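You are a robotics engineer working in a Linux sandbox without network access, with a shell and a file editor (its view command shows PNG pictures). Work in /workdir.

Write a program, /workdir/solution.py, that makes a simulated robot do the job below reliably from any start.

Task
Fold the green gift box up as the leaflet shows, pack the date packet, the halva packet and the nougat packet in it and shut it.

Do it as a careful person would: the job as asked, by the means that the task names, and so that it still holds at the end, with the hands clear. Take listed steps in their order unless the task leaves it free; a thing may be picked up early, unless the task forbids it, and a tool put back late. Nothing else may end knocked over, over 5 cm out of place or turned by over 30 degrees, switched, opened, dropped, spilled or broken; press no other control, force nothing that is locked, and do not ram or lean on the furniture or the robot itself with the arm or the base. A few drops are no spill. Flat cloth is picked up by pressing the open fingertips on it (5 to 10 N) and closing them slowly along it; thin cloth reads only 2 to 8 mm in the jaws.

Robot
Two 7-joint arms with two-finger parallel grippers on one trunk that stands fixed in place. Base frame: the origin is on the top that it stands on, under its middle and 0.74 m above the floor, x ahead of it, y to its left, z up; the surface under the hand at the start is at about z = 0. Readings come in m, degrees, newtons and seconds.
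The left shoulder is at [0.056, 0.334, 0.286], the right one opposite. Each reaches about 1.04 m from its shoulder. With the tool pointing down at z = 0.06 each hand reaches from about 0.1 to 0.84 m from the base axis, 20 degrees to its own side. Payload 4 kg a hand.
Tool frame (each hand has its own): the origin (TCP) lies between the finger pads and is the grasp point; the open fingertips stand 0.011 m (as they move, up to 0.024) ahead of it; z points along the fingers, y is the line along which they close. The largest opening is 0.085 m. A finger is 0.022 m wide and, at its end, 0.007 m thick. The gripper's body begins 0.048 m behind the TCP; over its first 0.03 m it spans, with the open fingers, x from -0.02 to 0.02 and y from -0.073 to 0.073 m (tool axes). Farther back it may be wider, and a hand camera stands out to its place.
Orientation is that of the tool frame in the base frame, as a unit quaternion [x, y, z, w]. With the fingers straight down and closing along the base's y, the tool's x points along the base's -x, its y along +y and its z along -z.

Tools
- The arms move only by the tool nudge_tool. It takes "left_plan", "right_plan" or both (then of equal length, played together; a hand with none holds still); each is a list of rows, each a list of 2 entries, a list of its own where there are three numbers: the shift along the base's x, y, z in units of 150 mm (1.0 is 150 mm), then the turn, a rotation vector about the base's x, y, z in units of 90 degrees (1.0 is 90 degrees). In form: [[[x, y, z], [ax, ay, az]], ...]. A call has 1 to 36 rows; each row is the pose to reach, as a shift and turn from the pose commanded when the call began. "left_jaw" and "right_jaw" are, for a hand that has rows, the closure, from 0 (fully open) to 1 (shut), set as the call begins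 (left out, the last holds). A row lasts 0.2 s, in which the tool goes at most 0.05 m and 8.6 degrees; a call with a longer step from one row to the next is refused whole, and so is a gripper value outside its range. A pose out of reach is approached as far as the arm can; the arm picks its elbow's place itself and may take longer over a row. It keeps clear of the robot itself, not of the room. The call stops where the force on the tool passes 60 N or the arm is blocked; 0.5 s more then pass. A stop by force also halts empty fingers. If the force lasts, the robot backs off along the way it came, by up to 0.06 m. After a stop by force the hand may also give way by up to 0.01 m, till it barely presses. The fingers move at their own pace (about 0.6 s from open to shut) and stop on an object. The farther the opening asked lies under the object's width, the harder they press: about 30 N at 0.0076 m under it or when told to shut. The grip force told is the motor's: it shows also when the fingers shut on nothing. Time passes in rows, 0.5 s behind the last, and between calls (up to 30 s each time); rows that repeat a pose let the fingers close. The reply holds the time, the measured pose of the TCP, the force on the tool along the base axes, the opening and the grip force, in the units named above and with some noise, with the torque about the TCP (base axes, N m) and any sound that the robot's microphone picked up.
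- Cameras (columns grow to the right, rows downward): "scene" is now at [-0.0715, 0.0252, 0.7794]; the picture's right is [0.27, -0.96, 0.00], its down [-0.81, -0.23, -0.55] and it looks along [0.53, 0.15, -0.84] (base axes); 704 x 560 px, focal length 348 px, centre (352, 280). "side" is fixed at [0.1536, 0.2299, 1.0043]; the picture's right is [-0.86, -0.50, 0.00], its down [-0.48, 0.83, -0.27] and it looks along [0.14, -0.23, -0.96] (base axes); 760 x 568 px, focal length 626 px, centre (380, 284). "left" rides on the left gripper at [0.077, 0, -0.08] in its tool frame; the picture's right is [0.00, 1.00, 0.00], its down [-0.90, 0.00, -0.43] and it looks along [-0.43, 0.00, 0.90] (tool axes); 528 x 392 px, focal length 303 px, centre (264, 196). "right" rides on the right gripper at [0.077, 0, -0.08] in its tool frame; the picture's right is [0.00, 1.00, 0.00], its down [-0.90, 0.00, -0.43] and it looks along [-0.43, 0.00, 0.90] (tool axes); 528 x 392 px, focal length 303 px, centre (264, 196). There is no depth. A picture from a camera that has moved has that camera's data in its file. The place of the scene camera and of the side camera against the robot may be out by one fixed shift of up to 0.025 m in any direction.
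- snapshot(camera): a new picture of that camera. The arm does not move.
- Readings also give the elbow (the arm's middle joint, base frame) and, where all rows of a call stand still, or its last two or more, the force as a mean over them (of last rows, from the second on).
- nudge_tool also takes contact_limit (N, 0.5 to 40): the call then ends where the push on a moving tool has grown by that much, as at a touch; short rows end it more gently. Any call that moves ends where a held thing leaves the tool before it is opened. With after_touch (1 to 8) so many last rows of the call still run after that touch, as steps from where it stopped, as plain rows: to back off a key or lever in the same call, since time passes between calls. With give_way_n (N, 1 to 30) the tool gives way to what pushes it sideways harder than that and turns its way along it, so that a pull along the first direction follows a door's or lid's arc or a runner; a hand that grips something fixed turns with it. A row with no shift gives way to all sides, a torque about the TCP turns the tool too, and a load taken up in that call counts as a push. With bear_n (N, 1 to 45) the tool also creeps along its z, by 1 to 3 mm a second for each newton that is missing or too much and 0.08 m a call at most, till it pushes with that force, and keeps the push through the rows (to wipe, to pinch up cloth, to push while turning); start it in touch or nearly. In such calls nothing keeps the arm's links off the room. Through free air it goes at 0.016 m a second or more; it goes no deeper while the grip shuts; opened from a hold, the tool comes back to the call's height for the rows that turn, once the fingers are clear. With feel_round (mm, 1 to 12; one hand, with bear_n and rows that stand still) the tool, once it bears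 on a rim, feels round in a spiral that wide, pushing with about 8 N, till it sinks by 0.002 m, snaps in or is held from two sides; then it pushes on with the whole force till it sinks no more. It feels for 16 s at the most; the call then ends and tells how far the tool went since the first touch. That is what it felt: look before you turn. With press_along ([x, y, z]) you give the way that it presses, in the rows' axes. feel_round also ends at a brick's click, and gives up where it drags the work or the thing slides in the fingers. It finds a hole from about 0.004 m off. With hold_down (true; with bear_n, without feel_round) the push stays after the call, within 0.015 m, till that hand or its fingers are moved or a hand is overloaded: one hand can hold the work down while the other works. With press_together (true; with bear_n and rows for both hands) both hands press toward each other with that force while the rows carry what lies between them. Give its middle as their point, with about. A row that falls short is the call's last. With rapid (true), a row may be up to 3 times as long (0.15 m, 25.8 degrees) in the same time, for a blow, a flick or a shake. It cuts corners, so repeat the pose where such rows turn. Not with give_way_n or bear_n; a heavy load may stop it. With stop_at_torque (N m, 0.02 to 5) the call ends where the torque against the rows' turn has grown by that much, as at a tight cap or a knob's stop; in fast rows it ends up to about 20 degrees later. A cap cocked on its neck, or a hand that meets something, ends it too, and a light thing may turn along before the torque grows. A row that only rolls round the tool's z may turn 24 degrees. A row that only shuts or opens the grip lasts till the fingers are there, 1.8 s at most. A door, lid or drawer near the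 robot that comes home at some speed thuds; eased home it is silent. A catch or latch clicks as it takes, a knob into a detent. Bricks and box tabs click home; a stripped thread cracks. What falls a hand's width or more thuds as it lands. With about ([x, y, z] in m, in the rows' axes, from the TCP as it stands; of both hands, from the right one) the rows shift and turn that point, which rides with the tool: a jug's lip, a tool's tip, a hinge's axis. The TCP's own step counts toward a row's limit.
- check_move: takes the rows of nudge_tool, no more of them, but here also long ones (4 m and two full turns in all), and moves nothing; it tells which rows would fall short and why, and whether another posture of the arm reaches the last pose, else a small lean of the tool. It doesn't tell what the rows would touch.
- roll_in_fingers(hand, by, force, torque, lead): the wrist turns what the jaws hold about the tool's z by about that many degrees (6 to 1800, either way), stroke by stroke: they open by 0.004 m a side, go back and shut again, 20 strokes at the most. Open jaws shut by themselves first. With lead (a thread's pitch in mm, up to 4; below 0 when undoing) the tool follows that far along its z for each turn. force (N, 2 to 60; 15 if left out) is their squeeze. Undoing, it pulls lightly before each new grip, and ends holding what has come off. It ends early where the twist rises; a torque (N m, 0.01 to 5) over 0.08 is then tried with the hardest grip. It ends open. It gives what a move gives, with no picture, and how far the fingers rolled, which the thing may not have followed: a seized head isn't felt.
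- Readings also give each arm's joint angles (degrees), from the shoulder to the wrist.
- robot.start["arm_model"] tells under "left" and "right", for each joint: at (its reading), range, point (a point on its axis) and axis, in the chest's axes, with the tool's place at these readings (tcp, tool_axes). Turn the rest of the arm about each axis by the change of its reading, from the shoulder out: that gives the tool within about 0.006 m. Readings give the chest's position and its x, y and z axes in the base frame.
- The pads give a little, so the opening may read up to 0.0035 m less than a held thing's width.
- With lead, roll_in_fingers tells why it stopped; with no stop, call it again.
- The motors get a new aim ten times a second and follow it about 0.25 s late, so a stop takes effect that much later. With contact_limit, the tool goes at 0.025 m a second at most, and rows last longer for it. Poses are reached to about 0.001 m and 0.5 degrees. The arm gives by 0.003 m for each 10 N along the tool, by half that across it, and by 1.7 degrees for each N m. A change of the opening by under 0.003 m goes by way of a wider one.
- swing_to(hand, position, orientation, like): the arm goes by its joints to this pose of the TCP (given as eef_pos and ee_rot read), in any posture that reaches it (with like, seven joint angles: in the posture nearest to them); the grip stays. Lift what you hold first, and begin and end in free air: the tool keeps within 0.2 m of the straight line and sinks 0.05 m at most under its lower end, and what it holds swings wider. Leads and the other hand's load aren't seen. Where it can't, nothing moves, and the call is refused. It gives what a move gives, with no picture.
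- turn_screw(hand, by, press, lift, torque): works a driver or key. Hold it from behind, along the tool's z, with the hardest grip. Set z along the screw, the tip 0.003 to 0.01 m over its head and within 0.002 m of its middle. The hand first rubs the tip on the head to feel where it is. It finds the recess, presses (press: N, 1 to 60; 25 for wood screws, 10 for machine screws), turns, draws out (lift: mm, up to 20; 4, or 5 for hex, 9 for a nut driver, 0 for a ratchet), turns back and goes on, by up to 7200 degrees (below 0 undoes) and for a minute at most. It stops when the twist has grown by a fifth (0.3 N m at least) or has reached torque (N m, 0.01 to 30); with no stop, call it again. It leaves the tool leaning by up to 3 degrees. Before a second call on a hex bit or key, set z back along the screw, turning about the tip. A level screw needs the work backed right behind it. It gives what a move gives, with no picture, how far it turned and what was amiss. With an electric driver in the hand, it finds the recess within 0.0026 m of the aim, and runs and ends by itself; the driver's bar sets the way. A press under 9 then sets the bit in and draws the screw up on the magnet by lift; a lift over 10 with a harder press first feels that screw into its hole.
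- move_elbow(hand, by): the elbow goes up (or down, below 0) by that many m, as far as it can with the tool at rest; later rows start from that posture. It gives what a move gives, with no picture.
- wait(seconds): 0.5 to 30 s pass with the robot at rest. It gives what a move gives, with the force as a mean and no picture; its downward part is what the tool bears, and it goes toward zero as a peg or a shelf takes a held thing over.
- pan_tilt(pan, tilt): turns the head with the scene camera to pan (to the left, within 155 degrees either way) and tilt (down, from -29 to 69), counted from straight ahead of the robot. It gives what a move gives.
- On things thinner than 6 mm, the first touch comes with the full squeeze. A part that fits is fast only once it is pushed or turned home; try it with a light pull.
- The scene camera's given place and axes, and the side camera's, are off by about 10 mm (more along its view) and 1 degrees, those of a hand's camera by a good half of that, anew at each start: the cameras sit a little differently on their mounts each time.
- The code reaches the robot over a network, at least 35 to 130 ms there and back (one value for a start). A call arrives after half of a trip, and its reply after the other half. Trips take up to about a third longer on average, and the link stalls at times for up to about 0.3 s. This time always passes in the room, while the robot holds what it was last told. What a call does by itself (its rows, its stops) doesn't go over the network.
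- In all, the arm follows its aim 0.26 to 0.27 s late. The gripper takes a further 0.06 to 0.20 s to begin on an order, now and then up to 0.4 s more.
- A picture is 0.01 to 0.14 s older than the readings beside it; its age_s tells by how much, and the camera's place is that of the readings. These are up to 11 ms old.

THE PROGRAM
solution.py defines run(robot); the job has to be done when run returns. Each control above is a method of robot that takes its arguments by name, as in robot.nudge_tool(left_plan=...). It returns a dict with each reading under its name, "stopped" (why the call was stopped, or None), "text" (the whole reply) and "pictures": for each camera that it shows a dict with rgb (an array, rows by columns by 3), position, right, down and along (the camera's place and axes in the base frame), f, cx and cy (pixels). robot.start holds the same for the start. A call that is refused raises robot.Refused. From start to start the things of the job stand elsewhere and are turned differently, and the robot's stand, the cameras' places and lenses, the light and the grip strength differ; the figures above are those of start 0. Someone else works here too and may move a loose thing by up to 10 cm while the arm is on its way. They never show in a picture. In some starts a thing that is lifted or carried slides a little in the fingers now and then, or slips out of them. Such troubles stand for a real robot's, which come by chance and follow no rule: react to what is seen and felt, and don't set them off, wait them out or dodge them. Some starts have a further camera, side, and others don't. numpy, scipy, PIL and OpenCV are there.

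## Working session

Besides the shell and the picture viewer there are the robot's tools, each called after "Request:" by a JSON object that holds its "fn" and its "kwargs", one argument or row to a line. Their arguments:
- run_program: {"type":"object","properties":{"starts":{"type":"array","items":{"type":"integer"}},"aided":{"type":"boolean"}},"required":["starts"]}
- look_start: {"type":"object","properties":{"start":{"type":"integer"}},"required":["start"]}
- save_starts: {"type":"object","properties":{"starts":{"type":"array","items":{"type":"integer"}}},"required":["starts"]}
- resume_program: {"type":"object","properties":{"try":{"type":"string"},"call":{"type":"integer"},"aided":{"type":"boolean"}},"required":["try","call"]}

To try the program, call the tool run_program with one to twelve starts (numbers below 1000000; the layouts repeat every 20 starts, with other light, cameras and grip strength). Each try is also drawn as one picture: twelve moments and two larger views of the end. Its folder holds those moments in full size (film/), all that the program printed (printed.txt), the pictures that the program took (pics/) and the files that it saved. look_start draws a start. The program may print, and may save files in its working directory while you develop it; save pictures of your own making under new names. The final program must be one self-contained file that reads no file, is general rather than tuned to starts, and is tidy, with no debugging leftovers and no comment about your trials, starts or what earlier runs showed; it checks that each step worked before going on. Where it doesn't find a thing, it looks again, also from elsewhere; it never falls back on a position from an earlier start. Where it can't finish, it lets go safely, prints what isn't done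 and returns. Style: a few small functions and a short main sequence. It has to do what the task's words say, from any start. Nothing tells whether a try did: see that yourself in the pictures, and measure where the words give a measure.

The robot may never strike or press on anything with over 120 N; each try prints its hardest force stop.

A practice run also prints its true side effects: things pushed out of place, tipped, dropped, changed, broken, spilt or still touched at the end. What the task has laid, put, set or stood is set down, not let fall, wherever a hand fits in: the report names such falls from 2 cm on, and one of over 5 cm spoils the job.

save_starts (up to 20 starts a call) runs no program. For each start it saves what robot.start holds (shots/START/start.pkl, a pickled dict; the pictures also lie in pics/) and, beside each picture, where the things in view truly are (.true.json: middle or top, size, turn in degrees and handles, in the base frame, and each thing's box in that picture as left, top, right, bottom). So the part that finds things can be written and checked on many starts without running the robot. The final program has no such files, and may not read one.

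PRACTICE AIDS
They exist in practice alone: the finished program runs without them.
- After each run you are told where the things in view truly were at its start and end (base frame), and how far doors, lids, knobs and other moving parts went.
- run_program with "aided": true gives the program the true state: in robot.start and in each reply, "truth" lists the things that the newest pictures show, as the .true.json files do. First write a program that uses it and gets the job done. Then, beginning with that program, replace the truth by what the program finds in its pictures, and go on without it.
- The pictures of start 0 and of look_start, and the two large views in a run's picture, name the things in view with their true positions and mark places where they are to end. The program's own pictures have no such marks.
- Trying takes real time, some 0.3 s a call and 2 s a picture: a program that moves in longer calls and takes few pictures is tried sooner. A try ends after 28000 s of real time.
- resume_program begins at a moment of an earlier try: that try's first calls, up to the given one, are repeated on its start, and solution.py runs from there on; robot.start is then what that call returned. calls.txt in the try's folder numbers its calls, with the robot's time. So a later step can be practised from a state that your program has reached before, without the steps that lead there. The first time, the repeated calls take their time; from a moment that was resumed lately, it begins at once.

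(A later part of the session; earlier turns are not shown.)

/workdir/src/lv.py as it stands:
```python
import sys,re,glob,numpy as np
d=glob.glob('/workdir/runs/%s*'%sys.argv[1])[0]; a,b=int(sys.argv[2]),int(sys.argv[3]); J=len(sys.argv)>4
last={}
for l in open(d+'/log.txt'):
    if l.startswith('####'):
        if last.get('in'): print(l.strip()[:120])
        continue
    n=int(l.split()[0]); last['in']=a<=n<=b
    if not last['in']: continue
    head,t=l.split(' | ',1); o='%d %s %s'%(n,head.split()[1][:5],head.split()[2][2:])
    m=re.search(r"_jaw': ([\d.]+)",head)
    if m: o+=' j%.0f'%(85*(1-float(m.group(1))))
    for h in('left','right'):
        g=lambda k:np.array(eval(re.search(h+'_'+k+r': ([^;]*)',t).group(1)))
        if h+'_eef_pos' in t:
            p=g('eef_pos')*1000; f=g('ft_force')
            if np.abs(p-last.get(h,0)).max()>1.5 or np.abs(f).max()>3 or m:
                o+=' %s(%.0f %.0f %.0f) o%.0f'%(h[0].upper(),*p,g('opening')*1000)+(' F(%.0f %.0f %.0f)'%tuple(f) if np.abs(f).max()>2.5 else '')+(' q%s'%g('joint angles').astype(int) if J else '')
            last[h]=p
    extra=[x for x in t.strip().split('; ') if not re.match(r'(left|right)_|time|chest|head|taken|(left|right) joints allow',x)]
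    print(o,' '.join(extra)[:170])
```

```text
truly, parts that move: green gift box right lid wing turns from 90 (shut) to 0 (open) degrees: 0 at the start, 0 to 0.1 on the way, 0 at the end; green gift box right back ear turns from 90 (shut) to 0 (open) degrees: 0 at the start, -42.4 to 157.2 on the way, 89.1 at the end; green gift box right inner wall turns from 90 (shut) to 0 (open) degrees: 0 at the start, 0 to 113.8 on the way, 63.6 at the end; green gift box right wall top turns from 90 (shut) to 0 (open) degrees: 0 at the start, 0 to 73.1 on the way, 37.6 at the end; green gift box right outer wall turns from 90 (shut) to 0 (open) degrees: -0 at the start, -0 to 90.4 on the way, 51.2 at the end; green gift box lid turns from 90 (shut) to 0 (open) degrees: -0 at the start, -71.4 to 12.3 on the way, -38.1 at the end; green gift box tuck flap turns from 90 (shut) to 0 (open) degrees: -0 at the start, -0 to 4.2 on the way, 0.5 at the end; green gift box back wall turns from 90 (shut) to 0 (open) degrees: -0 at the start, -0 to 150.4 on the way, 83.4 at the end
a hand cannot get where it should; trying again
Stopped: the card does not stay folded. Not done: fold the right side, fold the left side, fold the left wing, fold the right wing, fold the flap, pack the date packet, pack the halva packet, pack the nougat packet, shut the lid.

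start 6: the program ran to its end; ended at 646 s after 241 calls; force stops 0; side effects: none; picture: runs/044_start6/film.png
truly, at the start (base frame, m): green gift box middle [0.326, 0.113, 0.002], turned -88.0 degrees; date packet middle [0.452, 0.323, 0.011], turned 161.0 degrees; green gift box inside top [0.33, 0.113, 0.003], turned -88.0 degrees; halva packet middle [0.545, -0.107, 0.01], turned 88.0 degrees; nougat packet middle [0.109, 0.021, 0.01], turned -61.0 degrees; green gift box right inner wall middle [0.332, -0.078, 0.002], turned to 0.0 degrees (shut 90.0, open 0.0); green gift box right wall top middle [0.331, -0.047, 0.002], turned to 0.0 degrees (shut 90.0, open 0.0); green gift box right outer wall middle [0.33, -0.014, 0.002], turned to -0.0 degrees (shut 90.0, open 0.0); green gift box right back ear middle [0.417, -0.005, 0.002], turned to 0.0 degrees (shut 90.0, open 0.0); green gift box left inner wall middle [0.32, 0.305, 0.002], turned to 0.0 degrees (shut 90.0, open 0.0); green gift box left wall top middle [0.321, 0.273, 0.002], turned to 0.0 degrees (shut 90.0, open 0.0); wooden handle bar middle [0.335, -0.2, 0.007], turned 0.0 degrees; green gift box left back ear middle [0.409, 0.237, 0.002], turned to 0.0 degrees (shut 90.0, open 0.0); green gift box right front ear middle [0.243, -0.011, 0.002], turned to -0.0 degrees (shut 90.0, open 0.0); green gift box left outer wall middle [0.322, 0.241, 0.002], turned to -0.0 degrees (shut 90.0, open 0.0); tea glass middle [0.42, -0.28, 0.038], turned 0.0 degrees
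truly, at the end (base frame, m): green gift box middle [0.314, 0.102, 0.002], turned -90.0 degrees; date packet middle [0.452, 0.323, 0.011], turned 161.0 degrees; green gift box inside top [0.318, 0.102, 0.003], turned -90.0 degrees; halva packet middle [0.545, -0.107, 0.01], turned 88.0 degrees; nougat packet middle [0.148, -0.059, 0.01], turned -30.0 degrees; tea glass middle [0.42, -0.28, 0.038], turned 0.0 degrees; wooden handle bar middle [0.335, -0.2, 0.007], turned 0.0 degrees; tea glass middle [0.422, -0.36, 0.038], turned 0.0 degrees; tea glass middle [0.5, -0.285, 0.038], turned 0.0 degrees; wooden tea carrier middle [0.29, -0.405, 0.065], turned -90.0 degrees; green gift box right wall top middle [0.314, -0.04, 0.043], turned to 37.5 degrees (shut 90.0, open 0.0); green gift box right inner wall middle [0.314, -0.019, 0.065], turned to 61.1 degrees (shut 90.0, open 0.0); brass thumb nut middle [0.495, -0.205, 0.007], turned 0.0 degrees; tea glass middle [0.502, -0.365, 0.038], turned 0.0 degrees; green gift box right lid wing middle [0.423, -0.006, 0.1], turned to 0.0 degrees (shut 90.0, open 0.0); tea glass middle [0.42, -0.44, 0.038], turned 0.0 degrees
truly, parts that move: green gift box right inner wall turns from 90 (shut) to 0 (open) degrees: 0 at the start, 0 to 111 on the way, 61.1 at the end; green gift box right wall top turns from 90 (shut) to 0 (open) degrees: 0 at the start, 0 to 73.7 on the way, 37.5 at the end; green gift box right outer wall turns from 90 (shut) to 0 (open) degrees: -0 at the start, -0 to 90.4 on the way, 41 at the end; green gift box right back ear turns from 90 (shut) to 0 (open) degrees: 0 at the start, -52.5 to 159 on the way, 85.4 at the end; green gift box left inner wall turns from 90 (shut) to 0 (open) degrees: 0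 at the start, 0 to 0 on the way, -0 at the end; green gift box left wall top turns from 90 (shut) to 0 (open) degrees: 0 at the start, 0 to 0 on the way, -0 at the end; green gift box left back ear turns from 90 (shut) to 0 (open) degrees: 0 at the start, -52.5 to 158.4 on the way, 89.9 at the end; green gift box right front ear turns from 90 (shut) to 0 (open) degrees: -0 at the start, -52.3 to 154.6 on the way, 86.3 at the end
  26 grip nougat right 0.88 (3.8 -0.5 0.0)
  25 aside nougat (150 -60 150) 0.2
a hand cannot get where it should; trying again
Stopped: the card does not stay folded. Not done: fold the right side, fold the left side, fold the left wing, fold the right wing, fold the flap, pack the date packet, pack the halva packet, pack the nougat packet, shut the lid.

start 7: the program ran to its end; ended at 508 s after 180 calls; force stops 0; side effects: none; picture: runs/044_start7/film.png
truly, at the start (base frame, m): green gift box middle [0.347, 0.102, 0.002], turned -58.0 degrees; date packet middle [0.532, 0.375, 0.011], turned 76.0 degrees; green gift box inside top [0.35, 0.104, 0.003], turned -58.0 degrees; halva packet middle [0.56, -0.041, 0.01], turned -131.0 degrees; nougat packet middle [0.099, 0.102, 0.01], turned -4.0 degrees; green gift box left lid wing middle [0.439, 0.286, 0.002], turned to 0.0 degrees (shut 90.0, open 0.0); green gift box left back ear middle [0.356, 0.25, 0.002], turned to 0.0 degrees (shut 90.0, open 0.0); green gift box lid middle [0.495, 0.194, 0.002], turned to -0.0 degrees (shut 90.0, open 0.0); green gift box tuck flap middle [0.565, 0.237, 0.002], turned to -0.0 degrees (shut 90.0, open 0.0); green gift box right outer wall middle [0.414, -0.007, 0.002], turned to -0.0 degrees (shut 90.0, open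 0.0); green gift box right front ear middle [0.337, -0.047, 0.002], turned to -0.0 degrees (shut 90.0, open 0.0); green gift box right wall top middle [0.431, -0.034, 0.002], turned to 0.0 degrees (shut 90.0, open 0.0); green gift box back wall middle [0.422, 0.148, 0.002], turned to -0.0 degrees (shut 90.0, open 0.0); green gift box left wall top middle [0.262, 0.237, 0.002], turned to 0.0 degrees (shut 90.0, open 0.0); green gift box right inner wall middle [0.448, -0.061, 0.002], turned to 0.0 degrees (shut 90.0, open 0.0); green gift box left outer wall middle [0.279, 0.21, 0.002], turned to -0.0 degrees (shut 90.0, open 0.0)
truly, at the end (base frame, m): green gift box middle [0.3, 0.101, 0.002], turned -63.0 degrees; date packet middle [0.532, 0.375, 0.011], turned 76.0 degrees; green gift box inside top [0.303, 0.103, 0.003], turned -63.0 degrees; halva packet middle [0.56, -0.041, 0.01], turned -131.0 degrees; nougat packet middle [0.099, 0.102, 0.01], turned -4.0 degrees; tea glass middle [0.42, -0.23, 0.038], turned 0.0 degrees; tea glass middle [0.422, -0.31, 0.038], turned 0.0 degrees; wooden tea carrier middle [0.29, -0.355, 0.065], turned -90.0 degrees; wooden handle bar middle [0.335, -0.15, 0.007], turned 0.0 degrees; tea glass middle [0.42, -0.39, 0.038], turned 0.0 degrees; tea glass middle [0.5, -0.235, 0.038], turned 0.0 degrees; tea glass middle [0.502, -0.315, 0.038], turned 0.0 degrees; brass thumb nut middle [0.495, -0.155, 0.007], turned 0.0 degrees; green gift box right front ear middle [0.288, -0.036, 0.029], turned to -30.4 degrees (shut 90.0, open 0.0); tea glass middle [0.5, -0.395, 0.038], turned 0.0 degrees; green gift box left lid wing middle [0.343, 0.244, 0.103], turned to 0.0 degrees (shut 90.0, open 0.0)
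truly, parts that move: green gift box left lid wing turns from 90 (shut) to 0 (open) degrees: 0 at the start, 0 to 0 on the way, 0 at the end; green gift box left back ear turns from 90 (shut) to 0 (open) degrees: 0 at the start, -53.3 to 0.3 on the way, -28.2 at the end; green gift box lid turns from 90 (shut) to 0 (open) degrees: -0 at the start, -73.2 to 17.5 on the way, -36.8 at the end; green gift box tuck flap turns from 90 (shut) to 0 (open) degrees: -0 at the start, -0 to 4.3 on the way, 0.5 at the end; green gift box right outer wall turns from 90 (shut) to 0 (open) degrees: -0 at the start, -0 to 0.1 on the way, 0 at the end; green gift box right front ear turns from 90 (shut) to 0 (open) degrees: -0 at the start, -57.1 to -0 on the way, -30.4 at the end; green gift box right wall top turns from 90 (shut) to 0 (open) degrees: 0 at the start, 0 to 0 on the way, -0 at the end; green gift box back wall turns from 90 (shut) to 0 (open) degrees: -0 at the start, -0 to 153.2 on the way, 85.1 at the end
  24 search halva (560 -40 50)
  33 search nougat (100 104 -4)
the nougat packet is not where it was; trying again
the nougat packet is not where it was; trying again
the nougat packet is not where it was; trying again
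the nougat packet is not where it was; trying again
the nougat packet is not where it was; trying again
the nougat packet is not where it was; trying again
the nougat packet is not where it was; trying again
the nougat packet is not where it was; trying again
Stopped: the box cannot be got ready. Not done: fold the left ears in, fold the right ears in, fold the right side, fold the left side, fold the left wing, fold the right wing, fold the flap, pack the date packet, pack the halva packet, pack the nougat packet, shut the lid.

start 9: the program ran to its end; ended at 377 s after 123 calls; force stops 0; side effects: none; picture: runs/044_start9/film.png
truly, at the start (base frame, m): green gift box middle [0.291, 0.194, 0.002], turned -72.0 degrees; date packet middle [0.494, 0.411, 0.011], turned 22.0 degrees; green gift box inside top [0.295, 0.196, 0.003], turned -72.0 degrees; halva packet middle [0.083, 0.083, 0.01], turned 96.0 degrees; nougat packet middle [0.276, -0.046, 0.01], turned -14.0 degrees; green gift box right inner wall middle [0.352, 0.013, 0.002], turned to 0.0 degrees (shut 90.0, open 0.0); green gift box right wall top middle [0.341, 0.043, 0.002], turned to 0.0 degrees (shut 90.0, open 0.0); green gift box right outer wall middle [0.331, 0.074, 0.002], turned to -0.0 degrees (shut 90.0, open 0.0); green gift box right back ear middle [0.411, 0.107, 0.002], turned to 0.0 degrees (shut 90.0, open 0.0); wooden handle bar middle [0.335, -0.1, 0.007], turned 0.0 degrees; green gift box right front ear middle [0.247, 0.052, 0.002], turned to -0.0 degrees (shut 90.0, open 0.0); tea glass middle [0.42, -0.18, 0.038], turned 0.0 degrees; brass thumb nut middle [0.495, -0.105, 0.007], turned 0.0 degrees; green gift box left lid wing middle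 [0.423, 0.353, 0.002], turned to 0.0 degrees (shut 90.0, open 0.0); green gift box right lid wing middle [0.492, 0.147, 0.002], turned to 0.0 degrees (shut 90.0, open 0.0); tea glass middle [0.5, -0.185, 0.038], turned 0.0 degrees
truly, at the end (base frame, m): green gift box middle [0.286, 0.204, 0.002], turned -69.0 degrees; date packet middle [0.172, 0.02, 0.011], turned -60.0 degrees; green gift box inside top [0.289, 0.206, 0.003], turned -69.0 degrees; halva packet middle [0.083, 0.083, 0.01], turned 96.0 degrees; nougat packet middle [0.17, -0.1, 0.01], turned 60.0 degrees; tea glass middle [0.422, -0.26, 0.038], turned 0.0 degrees; tea glass middle [0.42, -0.18, 0.038], turned 0.0 degrees; wooden tea carrier middle [0.29, -0.305, 0.065], turned -90.0 degrees; tea glass middle [0.42, -0.34, 0.038], turned 0.0 degrees; tea glass middle [0.502, -0.265, 0.038], turned 0.0 degrees; tea glass middle [0.5, -0.185, 0.038], turned 0.0 degrees; wooden handle bar middle [0.335, -0.1, 0.007], turned 0.0 degrees; tea glass middle [0.5, -0.345, 0.038], turned 0.0 degrees; green gift box left lid wing middle [0.409, 0.369, 0.002], turned to 0.1 degrees (shut 90.0, open 0.0); green gift box left back ear middle [0.322, 0.349, 0.002], turned to 0.1 degrees (shut 90.0, open 0.0); green gift box left inner wall middle [0.215, 0.383, 0.002], turned to 0.0 degrees (shut 90.0, open 0.0)
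truly, parts that move: green gift box right inner wall turns from 90 (shut) to 0 (open) degrees: 0 at the start, 0 to 0 on the way, 0 at the end; green gift box right wall top turns from 90 (shut) to 0 (open) degrees: 0 at the start, 0 to 0 on the way, -0 at the end; green gift box right outer wall turns from 90 (shut) to 0 (open) degrees: -0 at the start, -0 to -0 on the way, 0 at the end; green gift box right back ear turns from 90 (shut) to 0 (open) degrees: 0 at the start, 0 to 0.1 on the way, 0.1 at the end; green gift box right front ear turns from 90 (shut) to 0 (open) degrees: -0 at the start, -0 to -0 on the way, 0 at the end; green gift box left lid wing turns from 90 (shut) to 0 (open) degrees: 0 at the start, 0 to 0.1 on the way, 0.1 at the end; green gift box right lid wing turns from 90 (shut) to 0 (open) degrees: 0 at the start, 0 to 0 on the way, 0 at the end; green gift box left back ear turns from 90 (shut) to 0 (open) degrees: 0 at the start, 0 to 0.1 on the way, 0.1 at the end
  26 grip date left 0.84 (0.9 -0.4 0.0)
  25 aside date (170 20 -60) 1.0
  45 grip nougat right 0.87 (0.6 -0.4 0.0)
  44 aside nougat (170 -100 -120) 0.2
Stopped: the box cannot be got ready. Not done: raise the front wall, raise the back wall, fold the left ears in, fold the right ears in, fold the right side, fold the left side, fold the left wing, fold the right wing, fold the flap, pack the date packet, pack the halva packet, pack the nougat packet, shut the lid.

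start 10: the program ran to its end; ended at 1051 s after 414 calls; force stops 0; side effects: none; picture: runs/044_start10/film.png
truly, at the start (base frame, m): green gift box middle [0.25, 0.214, 0.002], turned -110.0 degrees; date packet middle [0.534, 0.384, 0.011], turned 102.0 degrees; green gift box inside top [0.254, 0.212, 0.003], turned -110.0 degrees; halva packet middle [0.413, -0.046, 0.01], turned -104.0 degrees; nougat packet middle [0.153, -0.043, 0.01], turned 163.0 degrees; green gift box right lid wing middle [0.379, 0.053, 0.002], turned to 0.0 degrees (shut 90.0, open 0.0); green gift box right back ear middle [0.291, 0.071, 0.002], turned to 0.0 degrees (shut 90.0, open 0.0); green gift box lid middle [0.414, 0.155, 0.002], turned to -0.0 degrees (shut 90.0, open 0.0); green gift box tuck flap middle [0.492, 0.128, 0.002], turned to -0.0 degrees (shut 90.0, open 0.0); green gift box back wall middle [0.333, 0.184, 0.002], turned to -0.0 degrees (shut 90.0, open 0.0); green gift box left inner wall middle [0.314, 0.394, 0.002], turned to 0.0 degrees (shut 90.0, open 0.0); green gift box right outer wall middle [0.207, 0.093, 0.002], turned to -0.0 degrees (shut 90.0, open 0.0); green gift box right wall top middle [0.196, 0.063, 0.002], turned to 0.0 degrees (shut 90.0, open 0.0); green gift box right inner wall middle [0.186, 0.033, 0.002], turned to 0.0 degrees (shut 90.0, open 0.0); green gift box left wall top middle [0.303, 0.364, 0.002], turned to 0.0 degrees (shut 90.0, open 0.0); brass thumb nut middle [0.445, -0.155, 0.007], turned 0.0 degrees
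truly, at the end (base frame, m): green gift box middle [0.41, 0.068, 0.002], turned -127.0 degrees; date packet middle [0.449, 0.114, 0.014], turned -34.0 degrees; green gift box inside top [0.413, 0.065, 0.003], turned -127.0 degrees; halva packet middle [0.374, 0.017, 0.013], turned 142.0 degrees; nougat packet middle [0.412, 0.066, 0.013], turned -37.0 degrees; tea glass middle [0.37, -0.23, 0.038], turned 0.0 degrees; tea glass middle [0.372, -0.31, 0.038], turned 0.0 degrees; tea glass middle [0.45, -0.235, 0.038], turned 0.0 degrees; tea glass middle [0.452, -0.315, 0.038], turned 0.0 degrees; tea glass middle [0.37, -0.39, 0.038], turned 0.0 degrees; wooden handle bar middle [0.285, -0.15, 0.007], turned 0.0 degrees; wooden tea carrier middle [0.24, -0.355, 0.065], turned -90.0 degrees; brass thumb nut middle [0.445, -0.155, 0.007], turned 0.0 degrees; tea glass middle [0.45, -0.395, 0.038], turned 0.0 degrees; green gift box right lid wing middle [0.365, -0.004, 0.087], turned to 96.7 degrees (shut 90.0, open 0.0); green gift box right wall top middle [0.353, -0.008, 0.06], turned to 84.7 degrees (shut 90.0, open 0.0)
truly, parts that move: green gift box right lid wing turns from 90 (shut) to 0 (open) degrees: 0 at the start, -0.3 to 163.8 on the way, 96.7 at the end; green gift box right back ear turns from 90 (shut) to 0 (open) degrees: 0 at the start, -54.5 to 156.9 on the way, 89.5 at the end; green gift box lid turns from 90 (shut) to 0 (open) degrees: -0 at the start, -74.9 to 80.4 on the way, 47.3 at the end; green gift box tuck flap turns from 90 (shut) to 0 (open) degrees: -0 at the start, -0 to 119.3 on the way, 69.8 at the end; green gift box back wall turns from 90 (shut) to 0 (open) degrees: -0 at the start, -0 to 153.6 on the way, 86.4 at the end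; green gift box left inner wall turns from 90 (shut) to 0 (open) degrees: 0 at the start, 0 to 110.1 on the way, 89.7 at the end; green gift box right outer wall turns from 90 (shut) to 0 (open) degrees: -0 at the start, -0 to 90.5 on the way, 89.5 at the end; green gift box right wall top turns from 90 (shut) to 0 (open) degrees: 0 at the start, 0 to 94.8 on the way, 84.7 at the end
197 t564 left side: (303 162 -18) e(-1.1 -1.7 0.1) fw=89 liw=86 low=90 lwt=93 (354 837 1289 7917) c4 
287 t796 flap: (299 142 -19) e(-0.9 -2.2 0.2) l=-35 tf=53 (589 948 1043 6563) c4 
  289 grip date left 0.88 (1.4 -0.8 0.0)
  315 grip halva left 0.77 (0.5 0.1 0.0)
  341 grip nougat right 0.85 (1.1 1.4 0.0)
359 t926 pack the nougat packet: (299 142 -19) e(-1.0 -2.3 0.3)  (0) c4 d(5 61 1) h(6 -59 179) n(8 1 0)
the box has moved; trying again
the box has moved; trying again
414 t1051 shut the lid: (412 68 -37) e(-1.6 -1.5 -0.1) l=47 liw=90 lwt=90 tf=70 (513 1038 2846 3251) c4 
The box is folded, packed and shut.

start 13: the program ran to its end; ended at 1197 s after 599 calls; force stops 1, the hardest at 60 N; side effects: none; picture: runs/044_start13/film.png
truly, at the start (base frame, m): green gift box middle [0.352, 0.124, 0.002], turned -57.0 degrees; date packet middle [0.519, 0.42, 0.011], turned 10.0 degrees; green gift box inside top [0.355, 0.126, 0.003], turned -57.0 degrees; halva packet middle [0.555, 0.023, 0.01], turned 14.0 degrees; nougat packet middle [0.09, 0.062, 0.01], turned 14.0 degrees; green gift box right outer wall middle [0.421, 0.017, 0.002], turned to 0.0 degrees (shut 90.0, open 0.0); green gift box right front ear middle [0.345, -0.024, 0.002], turned to -0.0 degrees (shut 90.0, open 0.0); green gift box right wall top middle [0.439, -0.01, 0.002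], turned to 0.0 degrees (shut 90.0, open 0.0); green gift box right inner wall middle [0.456, -0.037, 0.002], turned to 0.0 degrees (shut 90.0, open 0.0); green gift box front wall middle [0.278, 0.077, 0.002], turned to 0.0 degrees (shut 90.0, open 0.0); wooden handle bar middle [0.335, -0.1, 0.007], turned 0.0 degrees; green gift box right back ear middle [0.49, 0.07, 0.002], turned to 0.0 degrees (shut 90.0, open 0.0); green gift box back wall middle [0.426, 0.172, 0.002], turned to -0.0 degrees (shut 90.0, open 0.0); tea glass middle [0.42, -0.18, 0.038], turned 0.0 degrees; brass thumb nut middle [0.495, -0.105, 0.007], turned 0.0 degrees; green gift box left lid wing middle [0.44, 0.311, 0.002], turned to 0.0 degrees (shut 90.0, open 0.0)
truly, at the end (base frame, m): green gift box middle [0.33, 0.221, 0.002], turned -99.0 degrees; date packet middle [0.519, 0.42, 0.011], turned 10.0 degrees; green gift box inside top [0.334, 0.22, 0.003], turned -99.0 degrees; halva packet middle [0.555, 0.023, 0.01], turned 14.0 degrees; nougat packet middle [0.089, 0.078, 0.01], turned 31.0 degrees; tea glass middle [0.422, -0.26, 0.038], turned 0.0 degrees; tea glass middle [0.42, -0.18, 0.038], turned 0.0 degrees; wooden tea carrier middle [0.29, -0.305, 0.065], turned -90.0 degrees; tea glass middle [0.42, -0.34, 0.038], turned 0.0 degrees; green gift box left inner wall middle [0.361, 0.41, 0.002], turned to -0.1 degrees (shut 90.0, open 0.0); green gift box left lid wing middle [0.452, 0.311, 0.101], turned to 0.0 degrees (shut 90.0, open 0.0); tea glass middle [0.502, -0.265, 0.038], turned 0.0 degrees; tea glass middle [0.5, -0.185, 0.038], turned 0.0 degrees; green gift box left wall top middle [0.356, 0.379, 0.002], turned to -0.1 degrees (shut 90.0, open 0.0); wooden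 handle bar middle [0.335, -0.1, 0.007], turned 0.0 degrees; tea glass middle [0.5, -0.345, 0.038], turned 0.0 degrees
truly, parts that move: green gift box right outer wall turns from 90 (shut) to 0 (open) degrees: 0 at the start, 0 to 90.6 on the way, 50.9 at the end; green gift box right front ear turns from 90 (shut) to 0 (open) degrees: -0 at the start, -53.4 to 153.8 on the way, 87.9 at the end; green gift box right wall top turns from 90 (shut) to 0 (open) degrees: 0 at the start, 0 to 82.3 on the way, 43.9 at the end; green gift box right inner wall turns from 90 (shut) to 0 (open) degrees: 0 at the start, 0 to 110.2 on the way, 61.2 at the end; green gift box front wall turns from 90 (shut) to 0 (open) degrees: 0 at the start, 0 to 153.3 on the way, 86.8 at the end; green gift box right back ear turns from 90 (shut) to 0 (open) degrees: 0 at the start, -52.5 to 158.8 on the way, 90.2 at the end; green gift box back wall turns from 90 (shut) to 0 (open) degrees: -0 at the start, -0 to 153 on the way, 85.2 at the end; green gift box left lid wing turns from 90 (shut) to 0 (open) degrees: 0 at the start, 0 to 0.1 on the way, 0 at the end
  26 grip nougat right 0.87 (1.9 -0.5 0.0)
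the nougat packet is not in the fingers; trying again
  40 grip nougat right 0.90 (2.1 0.1 1.0)
  39 aside nougat (90 80 -150) 0.0
stopped in row 3 (left hand): the force on the tool passed its limit at 60 N (the readings are from after the stop); the commanded pose is now the measured one; trying again
a hand cannot get where it should; trying again
Stopped: the card does not stay folded. Not done: fold the right side, fold the left side, fold the left wing, fold the right wing, fold the flap, pack the date packet, pack the halva packet, pack the nougat packet, shut the lid.

start 14: the program ran to its end; ended at 365 s after 114 calls; force stops 0; side effects: none; picture: runs/044_start14/film.png
truly, at the start (base frame, m): green gift box middle [0.325, 0.358, 0.002], turned -116.0 degrees; date packet middle [0.579, 0.53, 0.011], turned -105.0 degrees; green gift box inside top [0.329, 0.356, 0.003], turned -116.0 degrees; halva packet middle [0.445, 0.074, 0.01], turned -142.0 degrees; nougat packet middle [0.064, 0.185, 0.01], turned 134.0 degrees; green gift box left wall top middle [0.396, 0.501, 0.002], turned to 0.0 degrees (shut 90.0, open 0.0); green gift box left inner wall middle [0.411, 0.53, 0.002], turned to 0.0 degrees (shut 90.0, open 0.0); green gift box left outer wall middle [0.382, 0.472, 0.002], turned to -0.0 degrees (shut 90.0, open 0.0); tea glass middle [0.42, -0.08, 0.038], turned 0.0 degrees; wooden handle bar middle [0.335, 0.0, 0.007], turned 0.0 degrees; green gift box left back ear middle [0.457, 0.428, 0.002], turned to 0.0 degrees (shut 90.0, open 0.0); green gift box left front ear middle [0.301, 0.505, 0.002], turned to -0.0 degrees (shut 90.0, open 0.0); brass thumb nut middle [0.495, -0.005, 0.007], turned 0.0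 degrees; tea glass middle [0.5, -0.085, 0.038], turned 0.0 degrees; green gift box right lid wing middle [0.434, 0.183, 0.002], turned to 0.0 degrees (shut 90.0, open 0.0); green gift box right back ear middle [0.349, 0.211, 0.002], turned to 0.0 degrees (shut 90.0, open 0.0)
truly, at the end (base frame, m): green gift box middle [0.286, 0.275, 0.002], turned -67.0 degrees; date packet middle [0.579, 0.53, 0.011], turned -105.0 degrees; green gift box inside top [0.29, 0.276, 0.003], turned -67.0 degrees; halva packet middle [0.17, 0.079, 0.01], turned -90.0 degrees; nougat packet middle [0.064, 0.185, 0.01], turned 134.0 degrees; tea glass middle [0.42, -0.24, 0.038], turned 0.0 degrees; wooden tea carrier middle [0.29, -0.205, 0.065], turned -90.0 degrees; tea glass middle [0.422, -0.16, 0.038], turned 0.0 degrees; green gift box left lid wing middle [0.406, 0.443, 0.002], turned to 0.0 degrees (shut 90.0, open 0.0); green gift box left back ear middle [0.319, 0.42, 0.002], turned to 0.0 degrees (shut 90.0, open 0.0); tea glass middle [0.5, -0.245, 0.038], turned 0.0 degrees; green tin middle [0.322, -0.42, 0.029], turned -86.0 degrees; tea infuser middle [0.5, -0.327, 0.039], turned 0.0 degrees; tea glass middle [0.502, -0.165, 0.038], turned 0.0 degrees; tea glass middle [0.42, -0.08, 0.038], turned 0.0 degrees; green gift box left inner wall middle [0.212, 0.452, 0.002], turned to -0.0 degrees (shut 90.0, open 0.0)
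truly, parts that move: green gift box left wall top turns from 90 (shut) to 0 (open) degrees: 0 at the start, 0 to 0 on the way, -0 at the end; green gift box left inner wall turns from 90 (shut) to 0 (open) degrees: 0 at the start, 0 to 0 on the way, -0 at the end; green gift box left outer wall turns from 90 (shut) to 0 (open) degrees: -0 at the start, -0 to -0 on the way, 0 at the end; green gift box left back ear turns from 90 (shut) to 0 (open) degrees: 0 at the start, 0 to 0 on the way, 0 at the end; green gift box left front ear turns from 90 (shut) to 0 (open) degrees: -0 at the start, -0 to -0 on the way, 0 at the end; green gift box right lid wing turns from 90 (shut) to 0 (open) degrees: 0 at the start, 0 to 0 on the way, 0 at the end; green gift box right back ear turns from 90 (shut) to 0 (open) degrees: 0 at the start, 0 to 0.1 on the way, 0.1 at the end; green gift box back wall turns from 90 (shut) to 0 (open) degrees: -0 at the start, -0 to -0 on the way, -0 at the end
  26 grip halva right 0.78 (0.7 0.1 0.0)
  25 aside halva (170 80 -90) 0.5
Stopped: the box cannot be got ready. Not done: raise the front wall, raise the back wall, fold the left ears in, fold the right ears in, fold the right side, fold the left side, fold the left wing, fold the right wing, fold the flap, pack the date packet, pack the halva packet, pack the nougat packet, shut the lid.

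start 17: the program ran to its end; ended at 1601 s after 602 calls; force stops 1, the hardest at 60 N; side effects: none; picture: runs/044_start17/film.png
truly, at the start (base frame, m): green gift box middle [0.266, 0.274, 0.002], turned -114.0 degrees; date packet middle [0.45, 0.43, 0.011], turned 69.0 degrees; green gift box inside top [0.27, 0.272, 0.003], turned -114.0 degrees; halva packet middle [0.461, 0.016, 0.01], turned -36.0 degrees; nougat packet middle [0.211, -0.045, 0.01], turned 178.0 degrees; green gift box left inner wall middle [0.344, 0.449, 0.002], turned to 0.0 degrees (shut 90.0, open 0.0); green gift box right lid wing middle [0.383, 0.103, 0.002], turned to 0.0 degrees (shut 90.0, open 0.0); green gift box right back ear middle [0.296, 0.128, 0.002], turned to 0.0 degrees (shut 90.0, open 0.0); green gift box left wall top middle [0.331, 0.42, 0.002], turned to 0.0 degrees (shut 90.0, open 0.0); brass thumb nut middle [0.445, -0.105, 0.007], turned 0.0 degrees; wooden handle bar middle [0.285, -0.1, 0.007], turned 0.0 degrees; tea glass middle [0.37, -0.18, 0.038], turned 0.0 degrees; green gift box left outer wall middle [0.318, 0.39, 0.002], turned to -0.0 degrees (shut 90.0, open 0.0); green gift box lid middle [0.426, 0.203, 0.002], turned to -0.0 degrees (shut 90.0, open 0.0); tea glass middle [0.45, -0.185, 0.038], turned 0.0 degrees; green gift box tuck flap middle [0.501, 0.169, 0.002], turned to -0.0 degrees (shut 90.0, open 0.0)
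truly, at the end (base frame, m): green gift box middle [0.329, 0.12, 0.002], turned -108.0 degrees; date packet middle [0.356, 0.181, 0.014], turned -18.0 degrees; green gift box inside top [0.333, 0.119, 0.003], turned -108.0 degrees; halva packet middle [0.315, 0.059, 0.013], turned 161.0 degrees; nougat packet middle [0.209, 0.122, 0.01], turned 89.0 degrees; tea glass middle [0.372, -0.26, 0.038], turned 0.0 degrees; tea glass middle [0.37, -0.18, 0.038], turned 0.0 degrees; tea glass middle [0.37, -0.34, 0.038], turned 0.0 degrees; tea glass middle [0.452, -0.265, 0.038], turned 0.0 degrees; tea glass middle [0.45, -0.185, 0.038], turned 0.0 degrees; wooden tea carrier middle [0.24, -0.305, 0.065], turned -90.0 degrees; tea glass middle [0.45, -0.345, 0.038], turned 0.0 degrees; wooden handle bar middle [0.285, -0.1, 0.007], turned 0.0 degrees; green gift box right lid wing middle [0.383, 0.014, 0.119], turned to 96.5 degrees (shut 90.0, open 0.0); tea infuser middle [0.45, -0.427, 0.039], turned 0.0 degrees; brass thumb nut middle [0.445, -0.105, 0.007], turned 0.0 degrees
truly, parts that move: green gift box left inner wall turns from 90 (shut) to 0 (open) degrees: 0 at the start, 0 to 110 on the way, 88.9 at the end; green gift box right lid wing turns from 90 (shut) to 0 (open) degrees: 0 at the start, -0.5 to 162.2 on the way, 96.5 at the end; green gift box right back ear turns from 90 (shut) to 0 (open) degrees: 0 at the start, -54.4 to 156.8 on the way, 89.5 at the end; green gift box left wall top turns from 90 (shut) to 0 (open) degrees: 0 at the start, 0 to 96.2 on the way, 90.4 at the end; green gift box left outer wall turns from 90 (shut) to 0 (open) degrees: -0 at the start, -0 to 90.6 on the way, 89.5 at the end; green gift box lid turns from 90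 (shut) to 0 (open) degrees: -0 at the start, -74.6 to 15.2 on the way, -32.3 at the end; green gift box tuck flap turns from 90 (shut) to 0 (open) degrees: -0 at the start, -0 to 53.6 on the way, 53.5 at the end; green gift box left back ear turns from 90 (shut) to 0 (open) degrees: 0 at the start, -54.4 to 157.7 on the way, 89.5 at the end
  26 grip date left 0.91 (1.5 -1.1 -1.0)
  25 aside date (110 -100 0) 1.3
  44 grip halva right 0.82 (1.0 -0.5 -1.0)
  43 aside halva (150 20 -180) 2.2
  62 grip nougat right 0.87 (1.0 -1.5 0.0)
  61 aside nougat (210 -40 -30) 2.4
stopped in row 5 (left hand): the force on the tool passed its limit at 60 N (the readings are from after the stop); the commanded pose is now the measured one; trying again
365 t1092 left side: (363 209 -17) e(-0.8 -3.8 0.3) lbe=90 liw=86 low=90 lwt=93 (211 598 918 6382) c4 
454 t1312 flap: (315 120 -11) e(-1.2 -2.0 0.4) tf=54 (277 385 434 5850) c4 
  456 grip date left 0.85 (2.0 0.5 0.0)
  481 grip halva right 0.82 (-0.0 0.5 0.0)
  505 grip nougat right 0.87 (0.4 0.3 0.0)
the nougat packet does not show in the box; trying again
the fingers met something above the nougat packet; trying again
  540 grip nougat left 0.59 (2.5 0.5 0.0)
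the nougat packet is not in the fingers; trying again
  553 grip nougat left 0.61 (-2.7 0.3 1.0)
  552 aside nougat (210 120 -90) 0.2
the fingers met something above the nougat packet; trying again
the fingers met something above the nougat packet; trying again
Stopped: the nougat packet cannot be packed. Not done: pack the nougat packet, shut the lid.

start 18: the program ran to its end; ended at 1262 s after 477 calls; force stops 3, the hardest at 64 N; side effects: none; picture: runs/044_start18/film.png
truly, at the start (base frame, m): green gift box middle [0.262, 0.147, 0.002], turned -62.0 degrees; date packet middle [0.489, 0.378, 0.011], turned 0.0 degrees; green gift box inside top [0.266, 0.149, 0.003], turned -62.0 degrees; halva packet middle [0.485, -0.01, 0.01], turned -5.0 degrees; nougat packet middle [0.45, -0.085, 0.01], turned -12.0 degrees; green gift box right inner wall middle [0.351, -0.022, 0.002], turned to 0.0 degrees (shut 90.0, open 0.0); green gift box right wall top middle [0.337, 0.006, 0.002], turned to 0.0 degrees (shut 90.0, open 0.0); green gift box right outer wall middle [0.322, 0.034, 0.002], turned to -0.0 degrees (shut 90.0, open 0.0); green gift box right back ear middle [0.395, 0.08, 0.002], turned to 0.0 degrees (shut 90.0, open 0.0); green gift box tuck flap middle [0.49, 0.267, 0.002], turned to -0.0 degrees (shut 90.0, open 0.0); green gift box left lid wing middle [0.368, 0.325, 0.002], turned to 0.0 degrees (shut 90.0, open 0.0); green gift box right front ear middle [0.242, 0.0, 0.002], turned to -0.0 degrees (shut 90.0, open 0.0); wooden handle bar middle [0.335, -0.15, 0.007], turned 0.0 degrees; green gift box lid middle [0.417, 0.228, 0.002], turned to -0.0 degrees (shut 90.0, open 0.0); green gift box right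 lid wing middle [0.468, 0.133, 0.002], turned to 0.0 degrees (shut 90.0, open 0.0); brass thumb nut middle [0.495, -0.155, 0.007], turned 0.0 degrees
truly, at the end (base frame, m): green gift box middle [0.301, 0.145, 0.002], turned -110.0 degrees; date packet middle [0.324, 0.198, 0.014], turned -19.0 degrees; green gift box inside top [0.305, 0.144, 0.003], turned -110.0 degrees; halva packet middle [0.285, 0.092, 0.013], turned -22.0 degrees; nougat packet middle [0.307, 0.142, 0.013], turned 160.0 degrees; tea glass middle [0.42, -0.23, 0.038], turned 0.0 degrees; tea glass middle [0.422, -0.31, 0.038], turned 0.0 degrees; wooden tea carrier middle [0.29, -0.355, 0.065], turned -90.0 degrees; wooden handle bar middle [0.335, -0.15, 0.007], turned 0.0 degrees; tea glass middle [0.42, -0.39, 0.038], turned 0.0 degrees; tea glass middle [0.5, -0.235, 0.038], turned 0.0 degrees; tea glass middle [0.502, -0.315, 0.038], turned 0.0 degrees; brass thumb nut middle [0.495, -0.155, 0.007], turned 0.0 degrees; tea glass middle [0.5, -0.395, 0.038], turned 0.0 degrees; green gift box left wall top middle [0.334, 0.235, 0.06], turned to 90.3 degrees (shut 90.0, open 0.0); green gift box left front ear middle [0.302, 0.247, 0.031], turned to 89.5 degrees (shut 90.0, open 0.0)
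truly, parts that move: green gift box right inner wall turns from 90 (shut) to 0 (open) degrees: 0 at the start, 0 to 100.8 on the way, 94.7 at the end; green gift box right wall top turns from 90 (shut) to 0 (open) degrees: 0 at the start, 0 to 88.7 on the way, 84.5 at the end; green gift box right outer wall turns from 90 (shut) to 0 (open) degrees: -0 at the start, -0 to 90.6 on the way, 89.5 at the end; green gift box right back ear turns from 90 (shut) to 0 (open) degrees: 0 at the start, -53.8 to 156.8 on the way, 89.5 at the end; green gift box tuck flap turns from 90 (shut) to 0 (open) degrees: -0 at the start, -0 to 112.8 on the way, 84.6 at the end; green gift box left lid wing turns from 90 (shut) to 0 (open) degrees: 0 at the start, -0.2 to 169 on the way, 142.6 at the end; green gift box right front ear turns from 90 (shut) to 0 (open) degrees: -0 at the start, -54.8 to 157 on the way, 89.5 at the end; green gift box lid turns from 90 (shut) to 0 (open) degrees: -0 at the start, -73.4 to 94.5 on the way, 94.5 at the end
  26 grip nougat right 0.89 (0.1 -0.5 0.0)
  25 aside nougat (190 -80 -60) 0.5
  44 grip halva right 0.78 (0.5 0.0 0.0)
  43 aside halva (470 -80 -120) 0.9
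stopped in row 3 (left hand): the force on the tool passed its limit at 60 N (the readings are from after the stop); the commanded pose is now the measured one; trying again
the box has moved; trying again
265 t745 left side: (301 146 -19) e(0.8 -2.3 0.6) fw=90 liw=86 low=90 lwt=94 riw=94 rwt=85 (338 935 1543 10057) c4 
the box has moved; trying again
366 t1021 flap: (299 146 -19) e(1.1 -2.2 0.4) tf=52 (325 891 1138 8303) c4 
  368 grip date left 0.87 (1.0 -1.0 0.0)
  394 grip halva right 0.75 (0.2 0.7 0.0)
  419 grip nougat right 0.92 (1.7 -1.0 1.0)
437 t1141 pack the nougat packet: (299 147 -19) e(0.9 -2.5 0.4)  (0) c4 d(4 62 1) h(3 -57 -1) n(4 3 -180)
stopped in row 3 (left hand): the force on the tool passed its limit at 64 N (the readings are from after the stop); the commanded pose is now the measured one; trying again
stopped in row 3 (left hand): the force on the tool passed its limit at 60 N (the readings are from after the stop); the commanded pose is now the measured one; trying again
Stopped: the card does not stay folded. Not done: shut the lid.

start 12: the program ran to its end; ended at 730 s after 262 calls; force stops 1, the hardest at 60 N; side effects: none; picture: runs/044_start12/film.png
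truly, at the start (base frame, m): green gift box middle [0.315, 0.125, 0.002], turned -89.0 degrees; date packet middle [0.535, 0.292, 0.011], turned -35.0 degrees; green gift box inside top [0.319, 0.125, 0.003], turned -89.0 degrees; halva packet middle [0.517, -0.131, 0.01], turned -180.0 degrees; nougat packet middle [0.112, -0.018, 0.01], turned 16.0 degrees; green gift box left back ear middle [0.4, 0.247, 0.002], turned to 0.0 degrees (shut 90.0, open 0.0); green gift box left lid wing middle [0.489, 0.236, 0.002], turned to 0.0 degrees (shut 90.0, open 0.0); green gift box left inner wall middle [0.313, 0.317, 0.002], turned to 0.0 degrees (shut 90.0, open 0.0); green gift box left wall top middle [0.313, 0.285, 0.002], turned to 0.0 degrees (shut 90.0, open 0.0); green gift box left outer wall middle [0.314, 0.253, 0.002], turned to -0.0 degrees (shut 90.0, open 0.0); green gift box right inner wall middle [0.318, -0.066, 0.002], turned to 0.0 degrees (shut 90.0, open 0.0); green gift box right wall top middle [0.317, -0.035, 0.002], turned to 0.0 degrees (shut 90.0, open 0.0); green gift box back wall middle [0.403, 0.126, 0.002], turned to -0.0 degrees (shut 90.0, open 0.0); green gift box lid middle [0.49, 0.128, 0.002], turned to -0.0 degrees (shut 90.0, open 0.0); green gift box right back ear middle [0.404, 0.005, 0.002], turned to 0.0 degrees (shut 90.0, open 0.0); green gift box right outer wall middle [0.317, -0.002, 0.002], turned to -0.0 degrees (shut 90.0, open 0.0)
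truly, at the end (base frame, m): green gift box middle [0.363, 0.101, 0.002], turned -99.0 degrees; date packet middle [0.535, 0.292, 0.011], turned -35.0 degrees; green gift box inside top [0.367, 0.1, 0.003], turned -99.0 degrees; halva packet middle [0.517, -0.131, 0.01], turned -180.0 degrees; nougat packet middle [0.109, -0.041, 0.01], turned -30.0 degrees; tea glass middle [0.42, -0.28, 0.038], turned 0.0 degrees; wooden handle bar middle [0.335, -0.2, 0.007], turned 0.0 degrees; tea glass middle [0.422, -0.36, 0.038], turned 0.0 degrees; tea glass middle [0.5, -0.285, 0.038], turned 0.0 degrees; wooden tea carrier middle [0.29, -0.405, 0.065], turned -90.0 degrees; green gift box right wall top middle [0.341, -0.032, 0.05], turned to 34.6 degrees (shut 90.0, open 0.0); green gift box right lid wing middle [0.451, -0.024, 0.101], turned to -0.0 degrees (shut 90.0, open 0.0); brass thumb nut middle [0.495, -0.205, 0.007], turned 0.0 degrees; tea glass middle [0.502, -0.365, 0.038], turned 0.0 degrees; tea glass middle [0.42, -0.44, 0.038], turned 0.0 degrees; green gift box right inner wall middle [0.345, -0.008, 0.066], turned to 67.9 degrees (shut 90.0, open 0.0)
truly, parts that move: green gift box left back ear turns from 90 (shut) to 0 (open) degrees: 0 at the start, -31.8 to 155.5 on the way, 88.2 at the end; green gift box left lid wing turns from 90 (shut) to 0 (open) degrees: 0 at the start, -0.2 to 0 on the way, -0 at the end; green gift box left inner wall turns from 90 (shut) to 0 (open) degrees: 0 at the start, 0 to 0 on the way, -0 at the end; green gift box left wall top turns from 90 (shut) to 0 (open) degrees: 0 at the start, 0 to 0 on the way, -0 at the end; green gift box left outer wall turns from 90 (shut) to 0 (open) degrees: -0 at the start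, -0 to 0.3 on the way, 0.1 at the end; green gift box right inner wall turns from 90 (shut) to 0 (open) degrees: 0 at the start, 0 to 120.4 on the way, 67.9 at the end; green gift box right wall top turns from 90 (shut) to 0 (open) degrees: 0 at the start, 0 to 69.4 on the way, 34.6 at the end; green gift box back wall turns from 90 (shut) to 0 (open) degrees: -0 at the start, -0 to 147.8 on the way, 82 at the end
  26 grip nougat right 0.83 (2.2 0.4 0.0)
  25 aside nougat (110 -40 150) 0.0
stopped in row 4 (left hand): the force on the tool passed its limit at 60 N (the readings are from after the stop); the commanded pose is now the measured one; trying again
a hand cannot get where it should; trying again
Stopped: the card does not stay folded. Not done: fold the right side, fold the left side, fold the left wing, fold the right wing, fold the flap, pack the date packet, pack the halva packet, pack the nougat packet, shut the lid.
```

```bash
cd /workdir/src; for s in 1 3 5 6 12 13; do echo == $s; n=$(grep -n -m1 'out of reach' ../runs/044_start$s/log.txt | cut -d: -f2 | cut -d' ' -f1); grep '^####' ../runs/044_start$s/log.txt | grep -E 'right ears|right side' | cut -c1-150; python3 lv.py 044_start$s $n $n q | cut -c1-330; done
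```

```text
== 1
#### 137 t413 right ears in: (344 100 -9) e(-0.4 1.1 -0.1) rbe=90 rfe=88 (663 805 1054 15531) c0 
#### 166 t473 right side: (344 101 -9) e(-0.4 0.7 -0.2) bw=84 riw=95 row=90 rwt=85 (414 1302 2514 13502) c2 
47 nudge 145.0 L(271 184 28) o0 F(1 3 30) q[ 23  33  -2 133 -15  22 -24] R(141 155 243) o85 q[ 51  37 -52  80  29  76  88] 
== 3
#### 164 t486 right ears in: (389 100 -0) e(-0.0 -0.4 0.0) rbe=90 rfe=89 (374 503 658 10961) c0 
75 nudge 206.8 L(317 136 28) o0 F(-0 2 30) q[ 37  36  10 122 -25  33 -13] R(180 119 234) o85 q[ 42  35 -54  87  29  73  86] right hand out of reach, approached as far as the arm can: row 9 (row 9: the arm would meet the other arm short by 0.012 m and 0.0 degrees)
== 5
#### 136 t415 right ears in: (391 101 -0) e(-0.6 -0.7 0.1) rbe=89 rfe=89 (412 588 784 13549) c0 
47 nudge 143.6 L(329 110 28) o0 F(-0 3 30) q[ 37  38   8 118 -22  34 -22] R(197 85 233) o85 q[ 47  25 -35  92  15  66 104] right hand out of reach, approached as far as the arm can: row 9 (row 9: the arm would meet the other arm short by 0.012 m and 0.0 degrees)
== 6
#### 154 t455 right ears in: (314 102 -0) e(-0.5 0.5 0.3) rbe=90 rfe=88 (753 924 1163 17181) c0 
65 nudge 179.5 L(331 103 28) o1 F(-1 3 28) q[ 38  38   8 116 -21  35 -22] R(199 84 210) o85 q[ 42  29 -43  95  22  63  96] right hand out of reach, approached as far as the arm can: row 9 (row 9: the arm would meet the other arm short by 0.035 m and 0.0 degrees)
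== 12
#### 178 t542 right ears in: (363 101 -9) e(-0.6 0.3 0.3) rbe=90 rfe=88 (1266 1419 1616 13028) c0 
90 nudge 262.5 L(313 123 28) o4 F(-1 3 30) q[ 37  37   6 120 -18  33 -15] R(183 124 211) o85 q[ 55  29 -29  89  15  64  91] right hand out of reach, approached as far as the arm can: row 9 (row 9: the arm would meet the other arm short by 0.033 m and 0.0 degrees) stops so far: 1, the hardest a
== 13
#### 203 t639 right ears in: (330 220 -9) e(-1.1 -1.2 0.4) rbe=90 rfe=88 (432 514 699 9876) c0 
114 nudge 356.6 L(315 210 28) o0 F(0 1 29) q[ 31  35  18 129 -34  30  -1] R(187 168 237) o84 q[ 51  38 -44  76  26  76 102] right hand out of reach, approached as far as the arm can: row 9 (row 9: the arm would meet the other arm short by 0.008 m and 0.0 degrees) the right forearm leant on som
```

```bash
cd /workdir/src; grep -h -o 'the [a-z]* [a-z ]*leant[^;]*' ../runs/044_*/log.txt | sort | uniq -c; grep -E '^(4[0-7]) ' ../runs/044_start5/log.txt | grep -o -E '^[0-9]+|(left|right)_(elbow|eef_pos|joint angles): [^;]*' | paste - - - - - - - | sed 's/left_//g;s/right_//g;s/joint angles//g;s/eef_pos//g' | cut -c1-260;  python3 lv.py 044_start5 137 166 | cut -c1-200
```

```text
      1 the left forearm leant on something, up to 12 N
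      1 the left forearm leant on something, up to 4 N
      1 the right forearm leant on something, up to 10 N
      1 the right forearm leant on something, up to 12 N
      1 the right forearm leant on something, up to 14 N
      1 the right forearm leant on something, up to 4 N
      1 the right wrist leant on something, up to 22 N
40	: [0.3266, 0.1099, 0.0279]	: [37.8, 38.0, 8.0, 118.0, -22.8, 35.1, -22.2]	elbow: [0.2693, 0.1747, 0.6207]	: [0.1645, 0.0824, 0.0944]	: [53.0, 36.9, -33.5, 106.6, 27.9, 45.1, 83.9]	elbow: [0.2172, -0.1338, 0.6235]
41	: [0.3266, 0.1099, 0.0279]	: [37.8, 38.0, 8.0, 118.0, -22.8, 35.1, -22.2]	elbow: [0.2693, 0.1747, 0.6207]	: [0.1643, 0.0823, 0.019]	: [58.1, 44.5, -26.0, 109.6, 33.6, 33.9, 79.0]	elbow: [0.2216, -0.0848, 0.5871]
42	: [0.3274, 0.11, 0.0279]	: [37.8, 38.0, 8.0, 118.0, -22.8, 35.0, -22.2]	elbow: [0.2693, 0.1747, 0.6207]	: [0.1741, 0.082, 0.0108]	: [55.6, 46.1, -27.7, 109.4, 36.7, 33.6, 83.7]	elbow: [0.2346, -0.0864, 0.5796]
43	: [0.3291, 0.1096, 0.0279]	: [37.7, 38.0, 8.0, 118.0, -22.8, 34.8, -22.2]	elbow: [0.2699, 0.1759, 0.6167]	: [0.2255, 0.0925, 0.0521]	: [74.3, 38.3, -9.3, 113.2, 49.8, 32.3, 66.1]	elbow: [0.1351, -0.0834, 0.616]
44	: [0.3291, 0.1096, 0.0279]	: [37.7, 38.0, 8.0, 118.0, -22.8, 34.8, -22.2]	elbow: [0.2702, 0.1741, 0.6154]	: [0.2641, 0.1003, 0.0329]	: [71.2, 41.6, -7.2, 111.0, 52.9, 29.5, 67.5]	elbow: [0.1521, -0.069, 0.6035]
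45	: [0.3292, 0.1096, 0.0279]	: [37.7, 38.0, 8.0, 118.0, -22.8, 34.8, -22.2]	elbow: [0.2702, 0.1741, 0.6154]	: [0.2679, 0.1011, 0.0277]	: [70.8, 42.4, -7.0, 110.7, 53.2, 28.8, 67.6]	elbow: [0.1566, -0.0651, 0.5985]
46	: [0.3292, 0.1096, 0.0279]	: [37.7, 38.0, 8.0, 117.9, -22.8, 34.8, -22.2]	elbow: [0.2697, 0.1745, 0.6162]	: [0.2102, 0.0885, 0.044]	: [103.6, 45.1, 9.8, 119.2, 71.0, 35.1, 27.7]	elbow: [-0.004, -0.0395, 0.5822]
47	: [0.3292, 0.1096, 0.0279]	: [37.7, 38.0, 8.0, 118.0, -22.8, 34.8, -22.2]	elbow: [0.2695, 0.1746, 0.617]	: [0.1966, 0.0852, 0.2334]	: [47.2, 25.8, -35.6, 92.9, 15.8, 66.7, 104.5]	elbow: [0.1834, -0.2051, 0.6653]
137 snaps None 
138 nudge 430.8 j4 L(392 161 53) o3 R(330 -250 250) o4 
139 nudge 431.6 L(392 161 30) o3 
140 nudge 433.4 L(394 161 28) o3 F(-3 2 31) 
141 snaps None 
142 nudge 437.0 j56 L(394 161 28) o3 F(-3 3 31) R(390 -140 28) o55 
143 nudge 441.4 L(394 161 28) o3 F(-2 4 29) R(388 -132 20) o56 F(1 -11 4) 
144 nudge 444.2 L(394 161 28) o3 F(-3 3 30) R(390 -33 123) o56 
145 nudge 447.2 L(394 161 28) o3 F(-2 3 29) R(389 -56 117) o56 
146 nudge 449.8 L(394 161 28) o2 F(-2 3 29) R(390 11 66) o56 F(1 1 3) 
147 nudge 451.0 j46 L(394 161 28) o2 F(-2 2 29) R(389 20 57) o47 F(1 -1 3) 
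148 nudge 452.1 j37 L(394 161 28) o2 F(-2 4 29) R(390 17 47) o38 F(-1 -3 3) 
149 nudge 453.1 j28 L(394 161 28) o2 F(-3 3 29) R(389 14 39) o28 F(0 -0 4) 
150 nudge 454.5 j19 L(394 161 28) o2 F(-3 3 29) R(390 9 38) o20 
151 nudge 456.3 j15 L(394 161 28) o2 F(-2 3 28) R(390 7 36) o14 
152 nudge 457.5 j12 L(394 161 28) o2 F(-3 3 28) R(390 6 34) o12 F(0 -3 4) 
153 nudge 458.6 j11 L(394 161 28) o2 F(-2 3 28) R(391 6 31) o12 F(-0 -0 4) 
154 nudge 460.4 j25 L(394 161 28) o2 F(-2 3 30) R(389 8 114) o25 
155 nudge 461.4 j4 L(394 161 28) o2 F(-2 2 28) R(390 14 90) o4 
156 nudge 464.1 L(394 161 28) o2 F(-2 3 28) R(390 20 85) o0 F(-3 6 20) 
157 nudge 465.1 L(394 161 28) o2 F(-3 3 28) R(392 16 118) o4 F(0 2 6) stopped in row 3 (right hand): the held thing left the tool the commanded pose is now the measured one
158 nudge 466.3 L(394 161 28) o2 F(-2 3 29) R(387 12 244) o4 
159 nudge 467.9 L(391 160 233) o3 
160 nudge 472.2 L(348 521 238) o3 R(328 -252 247) o4 
161 swing 473.2 L(350 520 251) o3 
162 swing 474.5 R(330 -249 250) o4 
163 snaps None 
164 snaps None 
165 nudge 490.4 j4 L(394 162 52) o3 R(330 -250 250) o4 
166 nudge 491.1 L(393 162 29) o3 F(-2 1 4) 
```

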